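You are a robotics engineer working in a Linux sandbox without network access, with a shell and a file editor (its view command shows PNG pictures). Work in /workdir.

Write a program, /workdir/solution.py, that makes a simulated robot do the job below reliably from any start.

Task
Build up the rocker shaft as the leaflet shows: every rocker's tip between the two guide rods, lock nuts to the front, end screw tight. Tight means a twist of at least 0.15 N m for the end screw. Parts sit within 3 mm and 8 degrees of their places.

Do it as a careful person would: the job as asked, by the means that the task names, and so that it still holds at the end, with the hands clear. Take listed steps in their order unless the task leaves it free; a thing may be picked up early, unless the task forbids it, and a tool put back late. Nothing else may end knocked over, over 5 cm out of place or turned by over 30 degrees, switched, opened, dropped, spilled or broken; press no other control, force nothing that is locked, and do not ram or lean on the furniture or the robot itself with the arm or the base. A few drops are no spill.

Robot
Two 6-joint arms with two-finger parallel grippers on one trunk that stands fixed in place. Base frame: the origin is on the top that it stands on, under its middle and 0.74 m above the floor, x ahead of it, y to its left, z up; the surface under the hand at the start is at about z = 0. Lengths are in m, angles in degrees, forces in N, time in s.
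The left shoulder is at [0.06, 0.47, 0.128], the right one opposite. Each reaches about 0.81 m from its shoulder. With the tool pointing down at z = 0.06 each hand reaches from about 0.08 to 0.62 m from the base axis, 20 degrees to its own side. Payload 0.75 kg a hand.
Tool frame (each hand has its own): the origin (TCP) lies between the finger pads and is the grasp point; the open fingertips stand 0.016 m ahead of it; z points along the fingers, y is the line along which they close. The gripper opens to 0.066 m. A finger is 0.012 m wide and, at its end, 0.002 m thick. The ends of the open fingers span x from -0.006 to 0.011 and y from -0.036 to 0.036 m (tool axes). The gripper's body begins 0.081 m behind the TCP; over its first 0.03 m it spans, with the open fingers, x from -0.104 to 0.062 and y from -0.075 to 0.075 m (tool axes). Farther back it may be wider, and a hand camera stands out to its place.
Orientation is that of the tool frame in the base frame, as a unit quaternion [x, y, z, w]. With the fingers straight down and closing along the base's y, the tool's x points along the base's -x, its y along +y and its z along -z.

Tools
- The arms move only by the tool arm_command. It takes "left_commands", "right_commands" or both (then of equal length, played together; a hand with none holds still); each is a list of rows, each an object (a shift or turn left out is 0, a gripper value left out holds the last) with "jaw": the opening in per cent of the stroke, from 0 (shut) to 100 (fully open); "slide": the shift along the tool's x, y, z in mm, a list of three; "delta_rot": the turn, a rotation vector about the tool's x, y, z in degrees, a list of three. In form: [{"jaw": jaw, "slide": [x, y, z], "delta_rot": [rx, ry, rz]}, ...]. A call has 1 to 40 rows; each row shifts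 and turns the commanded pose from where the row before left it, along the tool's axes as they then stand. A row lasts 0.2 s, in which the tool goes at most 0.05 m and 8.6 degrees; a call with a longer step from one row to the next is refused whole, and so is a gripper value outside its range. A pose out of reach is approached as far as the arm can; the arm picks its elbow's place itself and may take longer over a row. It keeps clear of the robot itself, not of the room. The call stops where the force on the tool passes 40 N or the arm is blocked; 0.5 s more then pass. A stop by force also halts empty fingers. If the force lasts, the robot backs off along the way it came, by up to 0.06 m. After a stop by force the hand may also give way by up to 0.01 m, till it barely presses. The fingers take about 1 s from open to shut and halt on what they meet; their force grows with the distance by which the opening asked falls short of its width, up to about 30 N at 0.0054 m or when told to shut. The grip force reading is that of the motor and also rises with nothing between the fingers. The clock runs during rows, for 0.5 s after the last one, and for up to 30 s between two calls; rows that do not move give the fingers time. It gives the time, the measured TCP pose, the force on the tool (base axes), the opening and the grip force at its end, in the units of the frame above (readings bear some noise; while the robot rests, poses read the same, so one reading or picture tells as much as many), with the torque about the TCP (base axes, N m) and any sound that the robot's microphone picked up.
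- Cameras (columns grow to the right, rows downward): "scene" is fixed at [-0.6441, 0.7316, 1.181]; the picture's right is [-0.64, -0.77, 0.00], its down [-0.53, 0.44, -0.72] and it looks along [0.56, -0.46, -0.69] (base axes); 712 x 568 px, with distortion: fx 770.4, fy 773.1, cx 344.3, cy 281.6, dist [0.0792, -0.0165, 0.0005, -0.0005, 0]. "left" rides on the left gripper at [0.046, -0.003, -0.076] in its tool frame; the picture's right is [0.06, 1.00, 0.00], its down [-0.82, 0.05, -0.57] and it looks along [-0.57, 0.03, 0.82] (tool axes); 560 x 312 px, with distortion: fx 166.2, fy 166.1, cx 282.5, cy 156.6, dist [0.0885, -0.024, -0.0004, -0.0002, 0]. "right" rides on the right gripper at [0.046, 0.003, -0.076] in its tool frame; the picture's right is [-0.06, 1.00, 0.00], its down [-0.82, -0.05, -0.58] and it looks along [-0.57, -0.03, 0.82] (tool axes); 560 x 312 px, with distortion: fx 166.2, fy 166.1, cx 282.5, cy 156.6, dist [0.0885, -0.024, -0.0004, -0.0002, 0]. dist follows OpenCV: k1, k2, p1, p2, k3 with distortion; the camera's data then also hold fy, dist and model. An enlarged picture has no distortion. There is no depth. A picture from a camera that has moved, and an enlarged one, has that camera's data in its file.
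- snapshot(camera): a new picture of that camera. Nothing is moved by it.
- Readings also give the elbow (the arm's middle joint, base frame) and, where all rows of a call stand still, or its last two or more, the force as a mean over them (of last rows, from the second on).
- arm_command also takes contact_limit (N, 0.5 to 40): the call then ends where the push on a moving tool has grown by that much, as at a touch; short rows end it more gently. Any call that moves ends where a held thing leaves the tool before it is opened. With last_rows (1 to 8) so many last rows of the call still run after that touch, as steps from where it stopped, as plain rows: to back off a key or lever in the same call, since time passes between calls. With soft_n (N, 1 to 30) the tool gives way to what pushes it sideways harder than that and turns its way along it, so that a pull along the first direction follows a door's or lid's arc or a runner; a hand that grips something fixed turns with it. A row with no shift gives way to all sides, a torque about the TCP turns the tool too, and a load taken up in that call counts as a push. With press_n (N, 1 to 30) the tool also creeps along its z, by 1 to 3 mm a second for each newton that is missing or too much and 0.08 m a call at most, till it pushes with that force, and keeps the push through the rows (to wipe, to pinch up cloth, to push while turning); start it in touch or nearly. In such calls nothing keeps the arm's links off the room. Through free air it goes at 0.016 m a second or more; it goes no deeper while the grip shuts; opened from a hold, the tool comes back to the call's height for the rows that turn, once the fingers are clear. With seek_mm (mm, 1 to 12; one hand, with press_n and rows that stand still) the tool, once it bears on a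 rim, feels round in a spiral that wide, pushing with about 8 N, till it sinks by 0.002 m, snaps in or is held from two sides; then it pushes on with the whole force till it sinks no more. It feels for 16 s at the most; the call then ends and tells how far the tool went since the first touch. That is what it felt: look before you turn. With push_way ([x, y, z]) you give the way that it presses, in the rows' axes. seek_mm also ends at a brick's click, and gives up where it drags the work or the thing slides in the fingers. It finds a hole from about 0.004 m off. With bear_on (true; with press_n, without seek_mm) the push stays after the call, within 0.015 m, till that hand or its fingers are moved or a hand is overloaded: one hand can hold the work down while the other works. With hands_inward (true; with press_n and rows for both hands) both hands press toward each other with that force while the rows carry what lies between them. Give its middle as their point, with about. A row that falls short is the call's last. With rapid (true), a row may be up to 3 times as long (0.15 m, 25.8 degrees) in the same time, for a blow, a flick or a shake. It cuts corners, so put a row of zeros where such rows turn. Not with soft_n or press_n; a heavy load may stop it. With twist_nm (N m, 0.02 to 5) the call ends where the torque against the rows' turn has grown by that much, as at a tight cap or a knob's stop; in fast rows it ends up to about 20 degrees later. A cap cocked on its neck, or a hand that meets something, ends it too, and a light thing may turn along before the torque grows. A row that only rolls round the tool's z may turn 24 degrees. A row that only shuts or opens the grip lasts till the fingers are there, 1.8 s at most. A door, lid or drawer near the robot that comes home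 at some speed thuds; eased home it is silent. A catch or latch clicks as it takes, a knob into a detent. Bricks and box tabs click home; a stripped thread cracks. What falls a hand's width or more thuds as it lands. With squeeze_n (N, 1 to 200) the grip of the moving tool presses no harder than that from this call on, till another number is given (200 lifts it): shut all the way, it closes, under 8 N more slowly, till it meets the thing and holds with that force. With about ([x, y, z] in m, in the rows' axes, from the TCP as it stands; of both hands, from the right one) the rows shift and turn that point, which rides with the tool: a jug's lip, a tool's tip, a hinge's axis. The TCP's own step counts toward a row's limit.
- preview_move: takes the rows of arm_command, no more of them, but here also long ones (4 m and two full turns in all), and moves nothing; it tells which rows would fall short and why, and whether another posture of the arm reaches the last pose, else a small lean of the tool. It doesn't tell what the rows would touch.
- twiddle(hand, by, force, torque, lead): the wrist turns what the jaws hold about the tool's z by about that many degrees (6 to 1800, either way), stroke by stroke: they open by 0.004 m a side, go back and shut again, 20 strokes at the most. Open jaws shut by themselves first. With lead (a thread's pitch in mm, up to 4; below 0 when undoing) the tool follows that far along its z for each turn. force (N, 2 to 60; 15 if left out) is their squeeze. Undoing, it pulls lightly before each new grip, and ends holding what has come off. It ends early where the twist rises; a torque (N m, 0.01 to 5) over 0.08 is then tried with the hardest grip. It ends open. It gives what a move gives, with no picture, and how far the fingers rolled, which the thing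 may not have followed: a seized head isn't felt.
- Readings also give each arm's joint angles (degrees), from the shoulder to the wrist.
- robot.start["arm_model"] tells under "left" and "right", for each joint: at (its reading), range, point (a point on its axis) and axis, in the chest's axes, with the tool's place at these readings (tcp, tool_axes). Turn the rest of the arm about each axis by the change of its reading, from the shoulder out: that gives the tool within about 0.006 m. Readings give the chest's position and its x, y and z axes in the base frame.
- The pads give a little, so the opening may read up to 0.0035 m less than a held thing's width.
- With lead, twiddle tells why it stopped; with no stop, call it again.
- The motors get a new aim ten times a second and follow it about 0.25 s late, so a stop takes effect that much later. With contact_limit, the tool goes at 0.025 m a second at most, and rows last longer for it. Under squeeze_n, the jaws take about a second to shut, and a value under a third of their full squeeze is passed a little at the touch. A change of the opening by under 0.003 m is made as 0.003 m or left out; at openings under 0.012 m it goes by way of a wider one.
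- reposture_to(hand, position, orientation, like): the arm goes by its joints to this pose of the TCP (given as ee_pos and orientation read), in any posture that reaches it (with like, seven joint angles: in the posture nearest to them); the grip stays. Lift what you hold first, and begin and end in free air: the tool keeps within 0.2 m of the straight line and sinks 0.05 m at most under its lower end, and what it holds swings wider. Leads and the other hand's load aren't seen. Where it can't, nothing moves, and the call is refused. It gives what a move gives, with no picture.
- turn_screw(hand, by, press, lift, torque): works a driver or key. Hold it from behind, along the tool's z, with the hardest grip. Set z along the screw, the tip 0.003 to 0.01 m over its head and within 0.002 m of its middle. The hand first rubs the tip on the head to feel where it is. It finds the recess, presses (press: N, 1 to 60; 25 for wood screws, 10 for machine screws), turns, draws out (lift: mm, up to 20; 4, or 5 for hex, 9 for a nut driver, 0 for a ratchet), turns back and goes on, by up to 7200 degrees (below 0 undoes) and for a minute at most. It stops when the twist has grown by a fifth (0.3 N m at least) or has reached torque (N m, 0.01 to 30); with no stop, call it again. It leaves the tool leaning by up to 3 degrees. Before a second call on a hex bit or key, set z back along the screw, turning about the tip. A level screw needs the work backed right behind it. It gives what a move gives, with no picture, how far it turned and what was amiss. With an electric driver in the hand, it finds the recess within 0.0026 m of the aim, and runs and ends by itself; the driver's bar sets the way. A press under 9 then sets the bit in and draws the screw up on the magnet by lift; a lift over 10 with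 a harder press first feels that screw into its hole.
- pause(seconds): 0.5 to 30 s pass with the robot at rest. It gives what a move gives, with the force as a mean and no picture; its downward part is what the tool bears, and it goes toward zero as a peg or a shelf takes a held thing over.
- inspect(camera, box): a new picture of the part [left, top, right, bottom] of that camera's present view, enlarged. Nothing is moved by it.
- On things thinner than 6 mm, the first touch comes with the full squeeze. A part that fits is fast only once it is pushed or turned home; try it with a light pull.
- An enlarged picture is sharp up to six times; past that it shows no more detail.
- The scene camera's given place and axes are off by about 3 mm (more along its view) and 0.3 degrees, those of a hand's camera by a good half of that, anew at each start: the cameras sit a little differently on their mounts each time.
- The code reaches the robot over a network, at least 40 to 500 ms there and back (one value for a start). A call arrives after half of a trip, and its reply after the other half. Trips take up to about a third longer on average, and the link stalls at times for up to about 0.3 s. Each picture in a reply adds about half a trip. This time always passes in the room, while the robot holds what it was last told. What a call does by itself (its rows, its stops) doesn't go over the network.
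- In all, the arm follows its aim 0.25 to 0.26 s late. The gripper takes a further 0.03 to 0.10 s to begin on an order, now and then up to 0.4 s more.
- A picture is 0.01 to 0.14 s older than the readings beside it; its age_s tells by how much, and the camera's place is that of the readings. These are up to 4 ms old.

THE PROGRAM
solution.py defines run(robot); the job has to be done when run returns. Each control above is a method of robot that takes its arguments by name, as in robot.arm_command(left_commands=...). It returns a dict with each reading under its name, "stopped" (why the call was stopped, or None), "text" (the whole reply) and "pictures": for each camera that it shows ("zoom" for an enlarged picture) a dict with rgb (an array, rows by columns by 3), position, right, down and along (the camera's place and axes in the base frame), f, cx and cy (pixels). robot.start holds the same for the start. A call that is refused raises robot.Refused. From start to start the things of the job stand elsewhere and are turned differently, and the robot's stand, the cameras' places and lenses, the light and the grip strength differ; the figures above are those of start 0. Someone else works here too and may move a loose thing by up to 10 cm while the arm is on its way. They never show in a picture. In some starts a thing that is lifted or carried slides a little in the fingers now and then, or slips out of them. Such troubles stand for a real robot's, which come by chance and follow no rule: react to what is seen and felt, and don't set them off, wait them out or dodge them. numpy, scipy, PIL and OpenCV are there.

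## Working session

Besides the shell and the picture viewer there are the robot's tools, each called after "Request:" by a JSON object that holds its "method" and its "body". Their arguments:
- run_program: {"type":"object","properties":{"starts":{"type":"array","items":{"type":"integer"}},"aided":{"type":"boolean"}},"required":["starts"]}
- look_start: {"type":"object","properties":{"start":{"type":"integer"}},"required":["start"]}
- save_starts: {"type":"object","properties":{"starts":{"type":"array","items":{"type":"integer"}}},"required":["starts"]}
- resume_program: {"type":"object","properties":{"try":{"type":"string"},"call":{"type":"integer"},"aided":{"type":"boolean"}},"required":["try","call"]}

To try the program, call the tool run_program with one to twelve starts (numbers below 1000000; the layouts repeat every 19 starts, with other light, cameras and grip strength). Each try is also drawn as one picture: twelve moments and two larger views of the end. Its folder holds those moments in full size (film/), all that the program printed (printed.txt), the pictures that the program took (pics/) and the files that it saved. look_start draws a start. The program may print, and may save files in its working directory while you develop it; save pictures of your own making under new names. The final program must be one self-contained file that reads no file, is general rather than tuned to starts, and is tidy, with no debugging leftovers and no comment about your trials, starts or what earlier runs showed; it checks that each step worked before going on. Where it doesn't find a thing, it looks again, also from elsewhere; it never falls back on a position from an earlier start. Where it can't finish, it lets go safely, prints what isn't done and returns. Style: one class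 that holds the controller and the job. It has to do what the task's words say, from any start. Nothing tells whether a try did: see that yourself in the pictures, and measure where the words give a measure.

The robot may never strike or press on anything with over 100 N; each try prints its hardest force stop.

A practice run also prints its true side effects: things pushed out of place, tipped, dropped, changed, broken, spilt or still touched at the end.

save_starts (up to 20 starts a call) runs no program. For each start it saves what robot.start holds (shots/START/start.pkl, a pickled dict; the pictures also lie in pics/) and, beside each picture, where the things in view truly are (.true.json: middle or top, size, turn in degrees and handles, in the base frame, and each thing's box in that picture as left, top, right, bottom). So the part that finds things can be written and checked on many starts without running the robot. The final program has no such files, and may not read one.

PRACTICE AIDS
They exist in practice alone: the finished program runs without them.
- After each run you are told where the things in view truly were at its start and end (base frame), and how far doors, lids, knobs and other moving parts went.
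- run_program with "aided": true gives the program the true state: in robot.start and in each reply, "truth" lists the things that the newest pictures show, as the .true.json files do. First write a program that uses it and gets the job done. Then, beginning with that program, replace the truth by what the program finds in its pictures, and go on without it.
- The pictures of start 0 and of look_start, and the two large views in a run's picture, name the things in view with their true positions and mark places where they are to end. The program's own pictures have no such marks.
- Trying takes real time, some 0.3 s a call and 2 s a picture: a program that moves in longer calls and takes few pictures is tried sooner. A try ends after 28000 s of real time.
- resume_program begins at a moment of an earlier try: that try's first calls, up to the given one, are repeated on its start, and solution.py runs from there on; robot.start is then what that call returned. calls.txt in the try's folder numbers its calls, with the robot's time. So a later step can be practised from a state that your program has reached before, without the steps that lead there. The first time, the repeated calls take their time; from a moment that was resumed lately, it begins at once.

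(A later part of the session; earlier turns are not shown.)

```bash
cd /workdir; grep -v '^$' runs/027_start7/printed.txt | cut -c1-200 | head -80
```

```text
[644 t=1149 v1]  track key ok p [251.78   4.75 288.31] axis [-0.41 -0.23] yaw 47.6 agree 0.94 inhand [45.31 -1.51 76.46] jig [249.29   1.65]
[644 t=1149 v1]  track screw unseen p [249.3    1.7  265.64] axis [ 0. -0.] yaw -12.8 agree 1.00   jig [249.29   1.65]
[645 t=1149 v2]  track key ok p [251.89   4.5  288.25] axis [-0.43 -0.13] yaw 47.7 agree 1.00 inhand [45.36 -1.5  76.39] jig [249.17   1.68]
[645 t=1149 v2]  track screw ok p [249.39   1.7  265.22] axis [ 0.01 -0.01] yaw -12.8 agree 1.00   jig [249.17   1.68]
[646 t=1152 v2]  nudge z 280.2 err [ 3.88  0.27  2.26  1.58 -0.11 -0.54] F=[6.0, 16.8, 11.6] T=[-0.1, 0.14, -0.01] w=14.9 g=25.6
[652 t=1160 v2]  settle [ 3.88  0.27 -2.24  1.58 -0.11 -0.54] -> [-0.16 -1.12  0.85  1.86 -0.33  0.16] 6 moves
[653 t=1160 v3]  track screw ok p [249.4    1.71 265.29] axis [ 0.01 -0.01] yaw -12.8 agree 0.97   jig [249.17   1.68]
[659 t=1169 v3]  settle [ 0.18 -1.31  0.91  1.88 -0.3  -0.02] -> [ 0.25 -0.81 -1.4   1.84  0.21 -0.97] 6 moves
[660 t=1169 v4]  track screw ok p [249.41   1.71 265.28] axis [ 0.02 -0.01] yaw -12.8 agree 1.00   jig [249.15   1.68]
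[666 t=1177 v4]  settle [ 0.29 -0.81 -1.24  1.91  0.22 -1.  ] -> [ 0.59 -0.46 -0.23  1.42 -0.77  0.65] 6 moves
[667 t=1177 v5]  track screw ok p [249.42   1.71 265.27] axis [ 0.02 -0.01] yaw -12.8 agree 1.00   jig [249.14   1.69]
[673 t=1186 v5]  settle [ 0.51 -0.5  -0.31  1.44 -0.74  0.61] -> [ 1.3   1.4  -1.79  1.01 -1.26  1.84] 6 moves
[674 t=1186 v6]  track screw ok p [249.42   1.71 265.27] axis [ 0.02 -0.02] yaw -12.8 agree 1.00   jig [249.14   1.68]
[675 t=1188 v6]  nudge z 271.8 err [-1.56 -0.47 -1.38  1.98 -0.65  0.66] F=[-5.5, -15.5, -13.8] T=[0.19, 0.09, 0.0] w=14.9 g=26.2
[676 t=1190 v6]  nudge z 268.8 err [-1.19 -0.91 -2.81  1.66 -1.25  2.  ] F=[-3.6, -13.0, -8.7] T=[0.23, -0.1, 0.15] w=14.9 g=26.1
[677 t=1190 v7]  track key ok p [250.63   2.79 271.6 ] axis [1.3  1.61] yaw 46.0 agree 0.97 inhand [45.31 -1.46 76.53] jig [249.14   1.68]
[677 t=1190 v7]  track screw ok p [249.42   1.72 265.28] axis [ 0.02 -0.02] yaw -12.8 agree 1.00   jig [249.14   1.68]
[678 t=1193 v7]  slide [247.62   2.01 376.5 ] err [-0.11  0.51  0.54  0.19  0.15 -0.24] F=[-5.5, -16.5, -15.0] T=[0.15, -0.01, -0.05] w=14.9 g=25.8
[679 t=1193 v8]  track key ok p [250.99   2.09 287.08] axis [1.2  1.76] yaw 46.1 agree 0.93 inhand [45.32 -1.45 76.61] jig [249.14   1.68]
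[679 t=1193 v8]  track screw unseen p [249.42   1.72 265.28] axis [ 0.02 -0.02] yaw -12.8 agree 1.00   jig [249.14   1.68]
[680 t=1193 v9]  track key ok p [251.09   1.8  286.89] axis [1.18 1.85] yaw 46.1 agree 1.00 inhand [45.32 -1.41 76.6 ] jig [249.13   1.68]
[680 t=1193 v9]  track screw ok p [249.43   1.72 265.27] axis [ 0.02 -0.02] yaw -12.8 agree 1.00   jig [249.13   1.68]
[681 t=1196 v9]  nudge z 280.3 err [ 1.72 -0.24 -1.61  2.8  -1.12  0.97] F=[0.7, 3.1, 5.8] T=[0.0, -0.03, -0.12] w=14.9 g=26.2
[687 t=1205 v9]  settle [ 1.72 -0.24 -6.11  2.8  -1.12  0.97] -> [-0.37  1.08 -0.33  0.94 -0.1   0.24] 6 moves
[688 t=1205 v10]  track screw ok p [249.43   1.72 265.27] axis [ 0.03 -0.02] yaw -12.8 agree 1.00   jig [249.13   1.68]
[694 t=1213 v10]  settle [-0.14  0.92 -0.2   0.94 -0.14  0.25] -> [ 0.1   1.58  3.18  1.09 -0.95  1.74] 6 moves
[695 t=1213 v11]  track screw ok p [249.43   1.72 265.28] axis [ 0.03 -0.02] yaw -12.8 agree 1.00   jig [249.13   1.68]
[701 t=1222 v11]  settle [-0.2   1.67  3.18  1.13 -0.92  1.75] -> [ 0.48  0.36  0.79  1.75  0.49 -1.25] 6 moves
[702 t=1222 v12]  track screw ok p [249.43   1.72 265.28] axis [ 0.03 -0.03] yaw -12.8 agree 1.00   jig [249.12   1.68]
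[708 t=1230 v12]  settle [ 0.77  0.19  0.94  1.78  0.45 -1.32] -> [ 0.89  0.2  -0.38  0.68 -0.87  1.41] 6 moves
[709 t=1230 v13]  track screw ok p [249.43   1.72 265.29] axis [ 0.03 -0.03] yaw -12.8 agree 1.00   jig [249.12   1.68]
[710 t=1232 v13]  nudge z 271.8 err [-0.23 -0.75  0.01  1.62 -0.53  0.27] F=[-2.0, -1.7, 1.3] T=[-0.07, 0.1, -0.12] w=14.9 g=25.3
[711 t=1233 v13]  nudge z 268.8 err [-1.96 -1.21 -1.82  1.73 -0.24  0.35] F=[2.1, 6.2, 7.4] T=[-0.09, 0.12, -0.03] w=14.9 g=26.9
[712 t=1233 v14]  track key ok p [251.38   3.25 270.82] axis [0.26 1.64] yaw 47.6 agree 0.91 inhand [45.27 -1.37 76.69] jig [249.12   1.68]
[712 t=1233 v14]  track screw unseen p [249.43   1.72 265.29] axis [ 0.03 -0.03] yaw -12.8 agree 1.00   jig [249.12   1.68]
[713 t=1236 v14]  slide [246.72   2.19 375.76] err [ 0.31  1.29  3.3   0.64 -0.2   0.09] F=[-5.2, -16.8, -14.0] T=[0.18, 0.0, -0.07] w=14.9 g=25.9
[714 t=1236 v15]  track key ok p [250.8    1.12 283.74] axis [0.49 2.22] yaw 47.5 agree 0.84 inhand [45.28 -1.36 76.67] jig [249.12   1.68]
[714 t=1236 v15]  track screw unseen p [249.43   1.72 265.29] axis [ 0.03 -0.03] yaw -12.8 agree 1.00   jig [249.12   1.68]
[715 t=1236 v16]  track key ok p [250.93   0.96 283.49] axis [0.44 2.32] yaw 47.5 agree 0.28 inhand [45.27 -1.37 76.67] jig [249.12   1.68]
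[715 t=1236 v16]  track screw ok p [249.43   1.72 265.3 ] axis [ 0.04 -0.03] yaw -12.8 agree 1.00   jig [249.12   1.68]
[716 t=1239 v16]  nudge z 280.3 err [ 0.04  1.41  2.01  2.46 -1.42  2.18] F=[1.2, 5.7, 6.7] T=[-0.22, -0.03, 0.0] w=14.9 g=26.1
[722 t=1247 v16]  settle [ 0.04  1.41 -2.49  2.46 -1.42  2.18] -> [-0.66 -1.52  1.36  2.73 -1.49  1.85] 6 moves
[723 t=1247 v17]  track screw ok p [249.43   1.72 265.3 ] axis [ 0.04 -0.03] yaw -12.8 agree 0.97   jig [249.12   1.68]
[729 t=1255 v17]  settle [-0.52 -1.5   1.43  2.77 -1.51  1.81] -> [ 0.23 -0.1  -0.29  2.98 -1.29  0.9 ] 6 moves
[730 t=1255 v18]  track screw ok p [249.43   1.72 265.31] axis [ 0.04 -0.03] yaw -12.8 agree 0.97   jig [249.12   1.68]
[736 t=1264 v18]  settle [ 0.22  0.16 -0.11  3.06 -1.3   0.89] -> [-0.19  0.18  0.09  2.8  -1.5   1.54] 6 moves
[737 t=1264 v19]  track screw ok p [249.43   1.72 265.31] axis [ 0.04 -0.04] yaw -12.8 agree 0.97   jig [249.12   1.68]
[743 t=1272 v19]  settle [-0.36  0.09 -0.11  2.77 -1.47  1.54] -> [ 0.4   0.36 -0.04  1.95 -0.35 -0.  ] 6 moves
[744 t=1272 v20]  track screw ok p [249.43   1.72 265.31] axis [ 0.05 -0.04] yaw -12.8 agree 0.97   jig [249.12   1.68]
[745 t=1274 v20]  nudge z 271.8 err [ 1.11 -0.49 -1.07  2.51 -0.26 -0.8 ] F=[0.0, -1.7, 0.9] T=[0.09, -0.06, -0.11] w=14.9 g=26.2
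[746 t=1276 v20]  nudge z 268.8 err [ 1.16 -0.4  -3.2   2.19 -0.85  0.54] F=[-4.6, -9.4, -5.5] T=[0.09, -0.11, 0.09] w=14.9 g=26.0
[747 t=1276 v21]  track key ok p [248.29   2.25 272.12] axis [0.86 2.13] yaw 47.4 agree 0.91 inhand [45.25 -1.34 76.67] jig [249.12   1.68]
[747 t=1276 v21]  track screw unseen p [249.43   1.72 265.31] axis [ 0.05 -0.04] yaw -12.8 agree 1.00   jig [249.12   1.68]
[748 t=1279 v21]  slide [244.57   1.94 377.08] err [-1.76  0.78  0.14  0.14  0.1   0.01] F=[-5.2, -16.8, -15.2] T=[0.16, 0.04, -0.05] w=14.9 g=25.6
[749 t=1279 v22]  track key ok p [250.26   1.3  288.15] axis [0.79 2.21] yaw 47.3 agree 0.90 inhand [45.25 -1.33 76.68] jig [249.12   1.68]
[749 t=1279 v22]  track screw unseen p [249.43   1.72 265.31] axis [ 0.05 -0.04] yaw -12.8 agree 1.00   jig [249.12   1.68]
[750 t=1279 v23]  track key ok p [250.5    0.9  288.01] axis [0.74 2.33] yaw 47.4 agree 0.43 inhand [45.26 -1.34 76.67] jig [249.12   1.68]
[750 t=1279 v23]  track screw ok p [249.43   1.72 265.31] axis [ 0.05 -0.04] yaw -12.8 agree 1.00   jig [249.12   1.68]
[751 t=1282 v23]  nudge z 280.3 err [-1.02 -1.2   1.08  2.59 -1.45  1.96] F=[3.0, 7.1, 7.4] T=[-0.21, -0.02, 0.04] w=14.9 g=26.1
[757 t=1290 v23]  settle [-1.02 -1.2  -3.42  2.59 -1.45  1.96] -> [ 0.54  1.43 -1.29  3.34 -1.78  2.14] 6 moves
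[758 t=1290 v24]  track screw ok p [249.44   1.72 265.31] axis [ 0.05 -0.04] yaw -12.8 agree 1.00   jig [249.12   1.68]
[764 t=1298 v24]  settle [ 0.82  1.27 -1.16  3.36 -1.81  2.08] -> [-1.   -1.52  0.27  2.84 -0.62  0.36] 6 moves
[765 t=1298 v25]  track screw ok p [249.44   1.72 265.31] axis [ 0.05 -0.05] yaw -12.8 agree 1.00   jig [249.12   1.68]
[771 t=1307 v25]  settle [-0.81 -1.55  0.31  2.84 -0.66  0.35] -> [ 0.29  0.18 -2.59  0.7   0.09 -0.31] 6 moves
[772 t=1307 v26]  track screw ok p [249.44   1.73 265.32] axis [ 0.06 -0.05] yaw -12.8 agree 1.00   jig [249.12   1.68]
[778 t=1316 v26]  settle [ 0.2   0.28 -2.51  0.74  0.08 -0.27] -> [ 0.24  0.47 -1.24  0.89  0.35 -0.72] 6 moves
[779 t=1316 v27]  track screw ok p [249.44   1.73 265.32] axis [ 0.06 -0.05] yaw -12.8 agree 1.00   jig [249.12   1.68]
[780 t=1318 v27]  nudge z 271.8 err [-0.14  0.31 -0.2   1.51  0.36 -1.08] F=[-4.2, -11.4, -9.0] T=[0.2, -0.09, -0.12] w=14.9 g=25.9
[781 t=1319 v27]  nudge z 268.8 err [-0.49 -0.12 -3.22  1.41  0.4  -0.83] F=[-1.1, -5.3, -0.9] T=[0.2, -0.2, 0.14] w=14.9 g=26.6
[782 t=1319 v28]  track key ok p [249.89   1.98 272.19] axis [-0.41  1.36] yaw 48.8 agree 0.89 inhand [45.25 -1.31 76.66] jig [249.12   1.68]
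[782 t=1319 v28]  track screw ok p [249.44   1.73 265.32] axis [ 0.06 -0.05] yaw -12.8 agree 1.00   jig [249.12   1.68]
[783 t=1322 v28]  slide [244.29   0.33 377.03] err [-0.06 -0.24  0.55  0.09 -0.05 -0.04] F=[-4.9, -16.3, -14.4] T=[0.22, 0.1, 0.01] w=14.9 g=25.8
[784 t=1322 v29]  track key ok p [249.95   2.14 287.77] axis [-0.33  1.39] yaw 48.8 agree 0.93 inhand [45.26 -1.3  76.67] jig [249.12   1.68]
[784 t=1322 v29]  track screw unseen p [249.44   1.73 265.32] axis [ 0.06 -0.05] yaw -12.8 agree 0.93   jig [249.12   1.68]
[785 t=1322 v30]  track key ok p [250.05   1.64 287.48] axis [-0.34  1.52] yaw 48.8 agree 0.48 inhand [45.27 -1.31 76.66] jig [249.12   1.68]
[785 t=1322 v30]  track screw ok p [249.44   1.73 265.32] axis [ 0.06 -0.05] yaw -12.8 agree 1.00   jig [249.12   1.68]
[786 t=1325 v30]  nudge z 280.3 err [-0.12 -0.12 -0.47  2.04 -0.19 -0.08] F=[1.7, 4.5, 7.3] T=[-0.23, -0.01, -0.02] w=14.9 g=26.5
[792 t=1333 v30]  settle [-0.12 -0.12 -4.97  2.04 -0.19 -0.08] -> [ 0.1  -1.23  2.23  2.85 -0.65  0.12] 6 moves
[793 t=1333 v31]  track screw ok p [249.44   1.73 265.33] axis [ 0.06 -0.05] yaw -12.8 agree 1.00   jig [249.12   1.68]
[799 t=1342 v31]  settle [ 0.22 -1.23  2.3   2.88 -0.66  0.08] -> [-0.65 -0.38  1.3   2.49 -0.92  0.8 ] 6 moves
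```

```bash
cd /workdir; wc -l dev/src/*.py dev/src_ctx4/*.py
```

```text
   355 dev/src/a_head.py
   325 dev/src/b_est.py
   231 dev/src/c_find.py
   204 dev/src/d_move.py
   129 dev/src/e_hand.py
   107 dev/src/f_screw.py
   328 dev/src_ctx4/a_head.py
   320 dev/src_ctx4/b_est.py
   230 dev/src_ctx4/c_find.py
   187 dev/src_ctx4/d_move.py
   194 dev/src_ctx4/e_hand.py
  2610 total
```

```bash
cd /workdir; cat dev/src/a_head.py
```

```text
"""Builds up the rocker shaft on its jig.

Lengths are in mm and angles in degrees, in the base frame unless a name says otherwise.
The arms' readings are several degrees off, so a Kalman filter keeps each arm's calibration
together with the poses of the jig and the parts, and corrects all of them from the edges
seen in every hand picture.
"""
from itertools import combinations, islice, product
from types import SimpleNamespace as Record

import cv2
import numpy as np
from scipy.linalg import block_diag
from scipy.spatial import ConvexHull
from scipy.spatial.transform import Rotation

# The leaflet's order, from the foot of the shaft upward.
ORDER = ['collar', 'exhaust', 'pedestal', 'intake', 'sleeve', 'intake', 'pedestal', 'exhaust',
         'sleeve', 'exhaust', 'pedestal', 'intake', 'collar', 'cap']
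ROCKERS = ('exhaust', 'intake')
ROUND = ('collar', 'sleeve', 'cap', 'screw')
UP = np.array([0., 0., 1.])
TABLE = np.array([[-200., -520.], [600., 520.]])            # where things are looked for
ON_TABLE = [10, 10, 0.05, 0.02, 0.02, 15]                   # doubt about a thing that stands there
IN_HAND = [2, 1, 2, 2, 4, 2]                                # and about one just taken, in tool axes
PLAIN_MATCH, SURE_MATCH = 0.55, 0.66                        # scores to know a thing again, and anew
TILES = [(188, 100, 378, 206), (110, 5, 300, 111), (265, 5, 455, 111)]  # what the open fingers leave free

# Arm: a shoulder, an elbow and a spherical wrist. SIDE is the sign of a shoulder's y.
SIDE = {'left': 1, 'right': -1}
OTHER = {'left': 'right', 'right': 'left'}
SHOULDER = np.array([60., 470., 128.])
UPPER_ARM, ARM_KINK = np.hypot(300, 60), np.degrees(np.arctan2(60, 300))
FOREARM, WRIST_TO_TCP = 300., 199.74
TOOL_AXES = np.array([[0., 0, 1], [0, 1, 0], [-1, 0, 0]])
JOINT_MIN = np.array([-58., -100, 28, -170, 8, -172])
JOINT_MAX = np.array([75.5, 66, 172, 170, 123, 172])
SAG = np.array([0, 0.13, 0.115, 0.45, 0.38, 0])             # how far a joint gives to its load
PLAY = np.array([0.3, 0.07, 0.2, 0.12, 0.15, 0.25])         # friction's dead band, each way
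PLAY_BY_LOAD = np.array([0, 0.075, 0.07, 0, 0, 0])
STEP_SCATTER = np.array([0.08, 0.08, 0.1, 0.2, 0.18, 0.2])  # of a joint's step, from stick-slip
STROKE = 66.
LIGHT_GRIP = 5.                                             # N; lets a part find its own way
STROKE_ANGLE = 160.                                         # of one twirl of the screw
HOVER = 40.                                                 # how high a hand waits over a place
SQUARELY = np.array([1, 1, 0.6, 1, 1, 0.5])                 # weights of a pose's error in mm and degrees
CENTRED = np.array([1, 1, 0.25, 0.3, 0.3, 0.25])
FINGERTIP = np.array([2.6, 0., 16.3])                       # middle of the tips, tool axes

# An arm's calibration, and how little is known of it at first.
OFFSET, BASE, MOUNT_TURN, MOUNT_SHIFT, WOBBLE = (slice(0, 6), slice(6, 9), slice(9, 12),
                                                 slice(12, 15), slice(15, 21))
WOBBLE_SIGMA = np.array([0.05, 0.07, 0.07, 0.15, 0.15, 0.15])
ARM_SIGMA = np.r_[1, 1, 1, 2.5, 2.5, 2.5, [7] * 3, [0.25] * 3, [1.2] * 3, WOBBLE_SIGMA]


def turn(axis, angle):
    """Rotation about the x, y or z axis (0, 1, 2)."""
    c, s = np.cos(np.radians(angle)), np.sin(np.radians(angle))
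    i, j = (axis + 1) % 3, (axis + 2) % 3
    matrix = np.eye(3)
    matrix[i, i], matrix[i, j], matrix[j, i], matrix[j, j] = c, -s, s, c
    return matrix


def from_rotvec(vector):
    return cv2.Rodrigues(np.radians(vector))[0]


def to_rotvec(matrix):
    return Rotation.from_matrix(matrix).as_rotvec(degrees=True)


def yaw_of(matrix):
    return np.degrees(np.arctan2(matrix[1, 0], matrix[0, 0]))


def wrap(angle):
    return (angle + 180) % 360 - 180


def leaning(heading, lean, side_lean=0.):
    """Tool axes with the fingers down and toward a heading; lean > 0 has the camera on top."""
    return turn(2, heading + 180) @ turn(0, side_lean) @ turn(1, 180 + lean)


def aim_at(p, R, point=FINGERTIP, weights=SQUARELY):
    """A pose for the tool, with the point of the tool that matters and how its errors count."""
    return Record(p=p, R=R, point=point, weights=weights)


def forward(hand, q):
    """TCP, tool axes and elbow of the nominal arm."""
    sign = -SIDE[hand]
    swing = turn(2, sign * q[0])
    elbow = SHOULDER * [1, -sign, 1] + (swing @ turn(1, q[1] + ARM_KINK))[:, 2] * UPPER_ARM
    forearm = swing @ turn(1, q[1] + q[2] - 90)
    wrist = forearm @ turn(0, sign * q[3]) @ turn(1, q[4]) @ turn(0, sign * q[5])
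    return elbow + forearm[:, 0] * FOREARM + wrist[:, 0] * WRIST_TO_TCP, wrist @ TOOL_AXES, elbow


def inverse(hand, p, R):
    """Joint angles of the nominal arm, or None beyond its reach."""
    sign = -SIDE[hand]
    wrist = p - R[:, 2] * WRIST_TO_TCP - SHOULDER * [1, -sign, 1]
    out, span = np.hypot(*wrist[:2]), np.linalg.norm(wrist)
    if not 60 < span < UPPER_ARM + FOREARM:
        return None
    shoulder = np.arccos((UPPER_ARM ** 2 + span ** 2 - FOREARM ** 2) / (2 * UPPER_ARM * span))
    elbow = np.arccos((UPPER_ARM ** 2 + FOREARM ** 2 - span ** 2) / (2 * UPPER_ARM * FOREARM))
    swing = np.degrees(np.arctan2(wrist[1], wrist[0]))
    q2 = np.degrees(np.arctan2(out, wrist[2]) - shoulder) - ARM_KINK
    q3 = 180 - np.degrees(elbow) + ARM_KINK
    M = (turn(2, swing) @ turn(1, q2 + q3 - 90)).T @ R @ TOOL_AXES.T
    q4, q5, q6 = np.degrees([np.arctan2(M[1, 0], -M[2, 0]), np.arccos(np.clip(M[0, 0], -1, 1)),
                             np.arctan2(M[0, 1], M[0, 2])])
    return np.array([sign * swing, q2, q3, sign * q4, q5, sign * q6])


def gravity_load(hand, q):
    """The weight's torque on each joint, in a unit that SAG and PLAY_BY_LOAD go by."""
    def energy(angles):
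        p, R, elbow = forward(hand, angles)
        return 0.8 * elbow[2] + 1.6 * p[2] - (0.6 * WRIST_TO_TCP + 100) * R[2, 2]

    return (np.array([energy(q + step) for step in 0.01 * np.eye(6)]) - energy(q)) / np.radians(1)


# Shapes, made of convex solids.

def circle(radius, x=0., y=0., corners=24):
    angles = np.arange(corners) * 2 * np.pi / corners
    return np.c_[np.cos(angles), np.sin(angles)] * radius * (1 + 3.3 / corners ** 2) + [x, y]


def polygon(width, corners, first=0.):
    """A regular outline, so wide across its flats, with its first corner at that angle."""
    angles = np.radians(first + np.arange(corners) * 360 / corners)
    return np.c_[np.cos(angles), np.sin(angles)] * width / 2 / np.cos(np.pi / corners)


def rectangle(x0, x1, y0, y1):
    return np.array([(x0, y0), (x1, y0), (x1, y1), (x0, y1)], float)


def mirrored(half):
    return np.array(half + [(x, -y) for x, y in half[::-1]], float)


def level(outline, z):
    return np.c_[outline, np.full(len(outline), float(z))]


def hull(*layers, bore=0., plain=True):
    """The solid round these points; plain: its outline shows plainly in pictures."""
    points = np.concatenate(layers).astype(float)
    mesh = ConvexHull(points)
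    pairs = np.array([(face, other) for face, others in enumerate(mesh.neighbors) for other in others
                      if face < other and mesh.equations[face, :3] @ mesh.equations[other, :3] < 0.99999])
    ends = points[[np.intersect1d(*mesh.simplices[pair]) for pair in pairs]]
    low, high = points.min(0), points.max(0)
    return Record(corners=points[mesh.vertices], planes=np.unique(mesh.equations.round(6), axis=0),
                  ends=ends, faces=mesh.equations[pairs], middle=points.mean(0), low=low, high=high,
                  size=np.linalg.norm(points - points.mean(0), axis=1).max(), bore=bore, plain=plain)


def prism(outline, bottom, top, **options):
    return hull(level(outline, bottom), level(outline, top), **options)


def shape(height, solids, rims=(), fine_rims=()):
    """rims are (radius, z) of circles about the z axis; the fine ones show only from close by."""
    return Record(height=height, solids=solids, rims=list(rims), fine_rims=list(fine_rims))


def bored(outline, height, *extras):
    return shape(height, [prism(outline, 0.3, height - 0.3, bore=BORE), *extras], [(BORE, height - CHAMFER)],
                 [(BORE + CHAMFER, height), (BORE, CHAMFER)])


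BORE, CHAMFER = 9.15, 1.4
SHAFT_TOP, SEAT = 257.6, 36.
CAP_SEAT, CAP_TOP = 253.6, 264.6
SCREW_HEAD, SCREW_LENGTH, SCREW_PITCH = 8., 18., 1.25
SCREW_IN_BLOCK, KEY_IN_BLOCK = np.array([0., -70., 36.]), np.array([0., 0., 6.])
HANDLE = np.array([0., 0., 76.])                            # the middle of the key's T-handle
ROCKER = bored(mirrored([(44.5, 2), (40, 6), (3.6, 15.25), (-3, 15.25), (-28.5, 7.6), (-33.2, 3)]), 16,
               prism(rectangle(-29, -20, -17, 15), 3, 13, plain=False))
SHAPES = {
    'exhaust': ROCKER,
    'intake': ROCKER,
    'pedestal': bored(mirrored([(28, 19), (4, 19), (-9.3, 11.1), (-12.6, 7.25), (-14.3, 2.5)])[:, ::-1], 20),
    'sleeve': bored(circle(12.9), 20),
    'collar': bored(circle(13.95), 10),
    'cap': shape(11, [prism(circle(13.95), 0.5, 10.5, bore=4.3)], [(4.3, 10.2)]),
    'screw': shape(SCREW_HEAD, [prism(circle(6.5), 0, 7.6), prism(circle(4), -17.4, 0)]),
    'key': shape(84, [prism(polygon(6, 6), 0, 55), hull(level(circle(4.5), 55), level(circle(6.3), 68)),
                      hull(*[np.roll(level(polygon(width, 8, 22.5), x), 1, 1) + HANDLE
                             for width, x in ((9, -32), (16, -27.5), (16, 27.5), (9, 32))])]),
    # The block's origin lies under the key's hole.
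    'block': shape(36, [prism(rectangle(-30, 30, -95, 25), 0, 35.5)], [], [(4.75, 36)]),
    'leaflet': shape(265, [hull(level(rectangle(-210, 210, -97, 97), 0), level(rectangle(-210, 210, 35, 40), 265))]),
    # The jig's x points from the shaft to the fence; the rods stand at -y.
    'jig': shape(SHAFT_TOP, [
        hull(level(circle(9), SEAT), level(circle(9), SHAFT_TOP - 1.5), level(circle(7.5), SHAFT_TOP), bore=4.),
        prism(rectangle(-54, 54, -68.9, 68.9), 0, 10),
        prism(rectangle(-20, 29, -20, 20), 10, SEAT, plain=False),
        hull(level(rectangle(29.2, 37.2, -20, 20), 10), level(rectangle(29.2, 37.2, -20, 20), 230.5),
             level(rectangle(33, 37.2, -20, 20), 237.5)),
        *[hull(level(circle(2.9, x, -35.9, 12), 10), level(circle(2.9, x, -35.9, 12), 237.5), [(x, -35.9, 240.5)])
          for x in (-13.5, 13.5)],
        *[prism(circle(4.6, x, y, 12), 10, 14) for x in (-44.3, 44.3) for y in (-59.4, 59.4)]],
        [(4., SHAFT_TOP - 0.8)], [(7.5, SHAFT_TOP)]),
    'trunk': shape(700, [prism(circle(52), 0, 72), prism(rectangle(-45, 40, -40, 40), 72, 135),
                         hull(level(circle(30), 100), level(circle(30, -160), 560)),
                         *[prism(circle(105, 60, y, 8), 0, 30) for y in (-470, 470)],
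                         *[prism(circle(70, 60, y, 8), 30, 130) for y in (-470, 470)]]),
}
# Ways to grip a part: the point between the fingertips, the hand's heading, the width, a cost.
ROCKER_GRIPS = [((0.3, 0, 8), ahead + skew, width, cost) for ahead in (0, 180) for sign in (1, -1)
                for skew, width, cost in ((0, 30.5, 0), (15 * sign, 31, 2), (30 * sign, 34, 6), (45 * sign, 41, 12))
                if skew or sign > 0]
GRIPS = {
    'exhaust': ROCKER_GRIPS,
    'intake': ROCKER_GRIPS,
    'key': [(HANDLE - 4 * UP, heading, 16, 0) for heading in (0, 180)],
    'pedestal': [((0, 6.8, 10), heading, 42.5, 0) for heading in (0, 180)]
                + [((0, 14, 10), heading, 38, 1) for heading in (90, 270)],
    **{kind: [((0, 0, z), heading, width, 0) for heading in range(0, 360, 15)]
       for kind, z, width in (('collar', 5.5, 28), ('cap', 6, 28), ('sleeve', 10, 26), ('screw', 4.5, 13))},
}
THREADING_LEANS = (30, 36, 24, 18, 41)                      # the camera then looks down the bore
ALL_LEANS = THREADING_LEANS + (10, 0, -15, -30, -40, -46, -51)
# The finger on the tool's +y side when the jaws are shut, and the boxes that hold the rest of a hand.
FINGER = hull([(-2.6, 0, 16.5), (7.8, 0, 16.5), (-2.6, 1.6, 16.5), (7.8, 1.6, 16.5),
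               (-27, 7, -56), (28, 5, -50), (-27, 24, -56), (29, 24, -48),
               (-20, 7, -81), (20, 7, -81), (-20, 26, -81), (20, 26, -81)])
PALM = [((-32, 35), (-75, 75), (-111, -81)), ((35, 62), (-16, 16), (-111, -81)),
        ((-104, -45), (-30, 30), (-125, -92)), ((-75, -32), (-30, 30), (-150, -81))]
SHAPES['finger'] = shape(0, [FINGER])
SHAPES['palm'] = shape(0, [*(prism(rectangle(*x, *y), *z) for x, y, z in PALM), prism(circle(45, corners=8), -240, -111)])


def along_segments(ends, lengths, spacing):
    """Points spread evenly over line segments, and the segment that each lies on."""
    total = np.cumsum(lengths)
    count = max(8, int(total[-1] / spacing))
    places = (np.arange(count) + 0.5) * total[-1] / count
    index = np.searchsorted(total, places)
    back = (total[index] - places) / lengths[index]
    return ends[index, 1] + back[:, None] * (ends[index, 0] - ends[index, 1]), index


def wire(solid, spacing):
    """Points along a solid's edges."""
    lengths = np.linalg.norm(solid.ends[:, 1] - solid.ends[:, 0], axis=1)
    return np.r_[solid.corners, along_segments(solid.ends, lengths, spacing)[0]]


def box_points(x, y, z):
    return np.array(list(product(*(np.linspace(a, b, int((b - a) / 14) + 2) for a, b in (x, y, z)))))


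FINGER_POINTS = wire(FINGER, 9)
PALM_POINTS = np.concatenate([box_points(*box) for box in PALM])


def shape_edges(form, eye, spacing, fine):
    """Points, tangents and loop numbers of the edges that a shape shows to an eye.

    spacing is an angle in radians. Seen from the eye, a tangent has the material on its left.
    """
    points, tangents = [], []
    for solid in form.solids:
        facing = solid.faces @ np.r_[eye, 1] > 0
        ends = solid.ends[facing[:, 0] != facing[:, 1]]
        if solid.plain and len(ends):
            rays = (ends - eye) / np.linalg.norm(ends - eye, axis=2, keepdims=True)
            sweep = np.cross(rays[:, 0], rays[:, 1])
            sides = (ends[:, 1] - ends[:, 0]) * np.sign(sweep @ (eye - solid.middle))[:, None]
            spots, index = along_segments(ends, np.linalg.norm(sweep, axis=1) + 1e-9, spacing)
            points.append(spots)
            tangents.append(sides[index] / (np.linalg.norm(sides[index], axis=1, keepdims=True) + 1e-9))
    for radius, z in form.rims + (form.fine_rims if fine else []):
        ring = circle(1, corners=max(12, int(2 * np.pi * radius / spacing / np.linalg.norm(eye - z * UP))))
        ring /= ring[0, 0]
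        points.append(level(ring * radius, z))
        tangents.append(level(ring[:, ::-1] * [1, -1], 0))
    loops = np.repeat(np.arange(len(points)), [len(loop) for loop in points])
    return np.concatenate(points), np.concatenate(tangents), loops


def blocks_view(solid, eye, points, margin):
    """Which points lie behind a solid grown by the margin, all in the solid's frame."""
    rays = points - eye
    toward = solid.middle - eye
    if (np.linalg.norm(np.cross(rays, toward), axis=1) / np.linalg.norm(rays, axis=1)).min() > solid.size + margin:
        return np.zeros(len(points), bool)
    rate = rays @ solid.planes[:, :3].T
    cross = (margin - solid.planes @ np.r_[eye, 1]) / np.where(np.abs(rate) < 1e-9, 1e-9, rate)
    enter = np.where(rate < 0, cross, 0).max(1)
    hidden = enter < np.where(rate >= 0, cross, 1).min(1, initial=1)
    if solid.bore:
        ends = (solid.high[2] - 1.2, solid.low[2] + 1.2)
        shares = [np.clip((z - eye[2]) / np.where(rays[:, 2] == 0, 1e-9, rays[:, 2]), 0, 1) for z in ends]
        radii = [np.linalg.norm(eye[:2] + rays[:, :2] * share[:, None], axis=1) for share in shares]
        hidden &= np.maximum(*radii) > solid.bore - margin
    return hidden


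# Pictures.

def sample(image, pixels):
    pixels = pixels.astype(np.float32)
    flat = pixels.reshape(-1, pixels.shape[-2], 2)
    values = cv2.remap(image, flat[..., 0], flat[..., 1], cv2.INTER_LINEAR, borderMode=cv2.BORDER_REPLICATE)
    return values.reshape(pixels.shape[:-1] + image.shape[2:])


def colour_of(rgb, background):
    """Lightness, redness and yellowness against the background, as logarithms."""
    red, green, blue = np.moveaxis(np.log((rgb + 4) / (background + 4)), -1, 0)
    return (red + green + blue) / 3, red - green, green - blue


def edge_field(image, blur):
    """The structure tensor of a picture, in a form from which edge_strength reads."""
    smooth = cv2.GaussianBlur(image, (0, 0), blur)
    gx, gy = (cv2.Sobel(smooth, cv2.CV_32F, *order, scale=blur / 8) for order in ((1, 0), (0, 1)))
    return np.dstack([(gx * gx - gy * gy).sum(2), 2 * (gx * gy).sum(2)])


def edge_strength(field, pixels, normals):
    """0 to 1: how plainly an edge with that normal runs through each pixel."""
    tensor = sample(field, pixels)
    nx, ny = normals[..., 0], normals[..., 1]
    across = np.maximum(tensor[..., 0] * (nx * nx - ny * ny) + tensor[..., 1] * 2 * nx * ny, 0)
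    return across / (across + 0.3 ** 2)


def measure_edges(image, pixels, normals, reach):
    """Offset along each normal to the plainest edge near by, and that edge's weight."""
    offsets = np.arange(-reach - 1.5, reach + 1.6, 0.5)
    line = pixels[:, None] + offsets[:, None] * normals[:, None]
    along = normals[:, None, ::-1] * [1.2, -1.2]
    profile = sum(sample(image, line + k * along) for k in (-1, 0, 1)) / 3
    slope, offsets = np.linalg.norm(profile[:, 4:] - profile[:, :-4], axis=2), offsets[2:-2]
    peak = (slope[:, 1:-1] >= slope[:, :-2]) & (slope[:, 1:-1] >= slope[:, 2:])
    best = np.argmax(peak * slope[:, 1:-1] * np.exp(-(offsets[1:-1] / reach) ** 2), 1) + 1
    rows = np.arange(len(best))
    before, at, after = (slope[rows, best + k] for k in (-1, 0, 1))
    fraction = np.clip(0.5 * (before - after) / np.minimum(before - 2 * at + after, -1e-6), -1, 1)
    return offsets[best] + 0.5 * fraction, peak[rows, best - 1] * at ** 2 / (at ** 2 + 0.5 ** 2)
```

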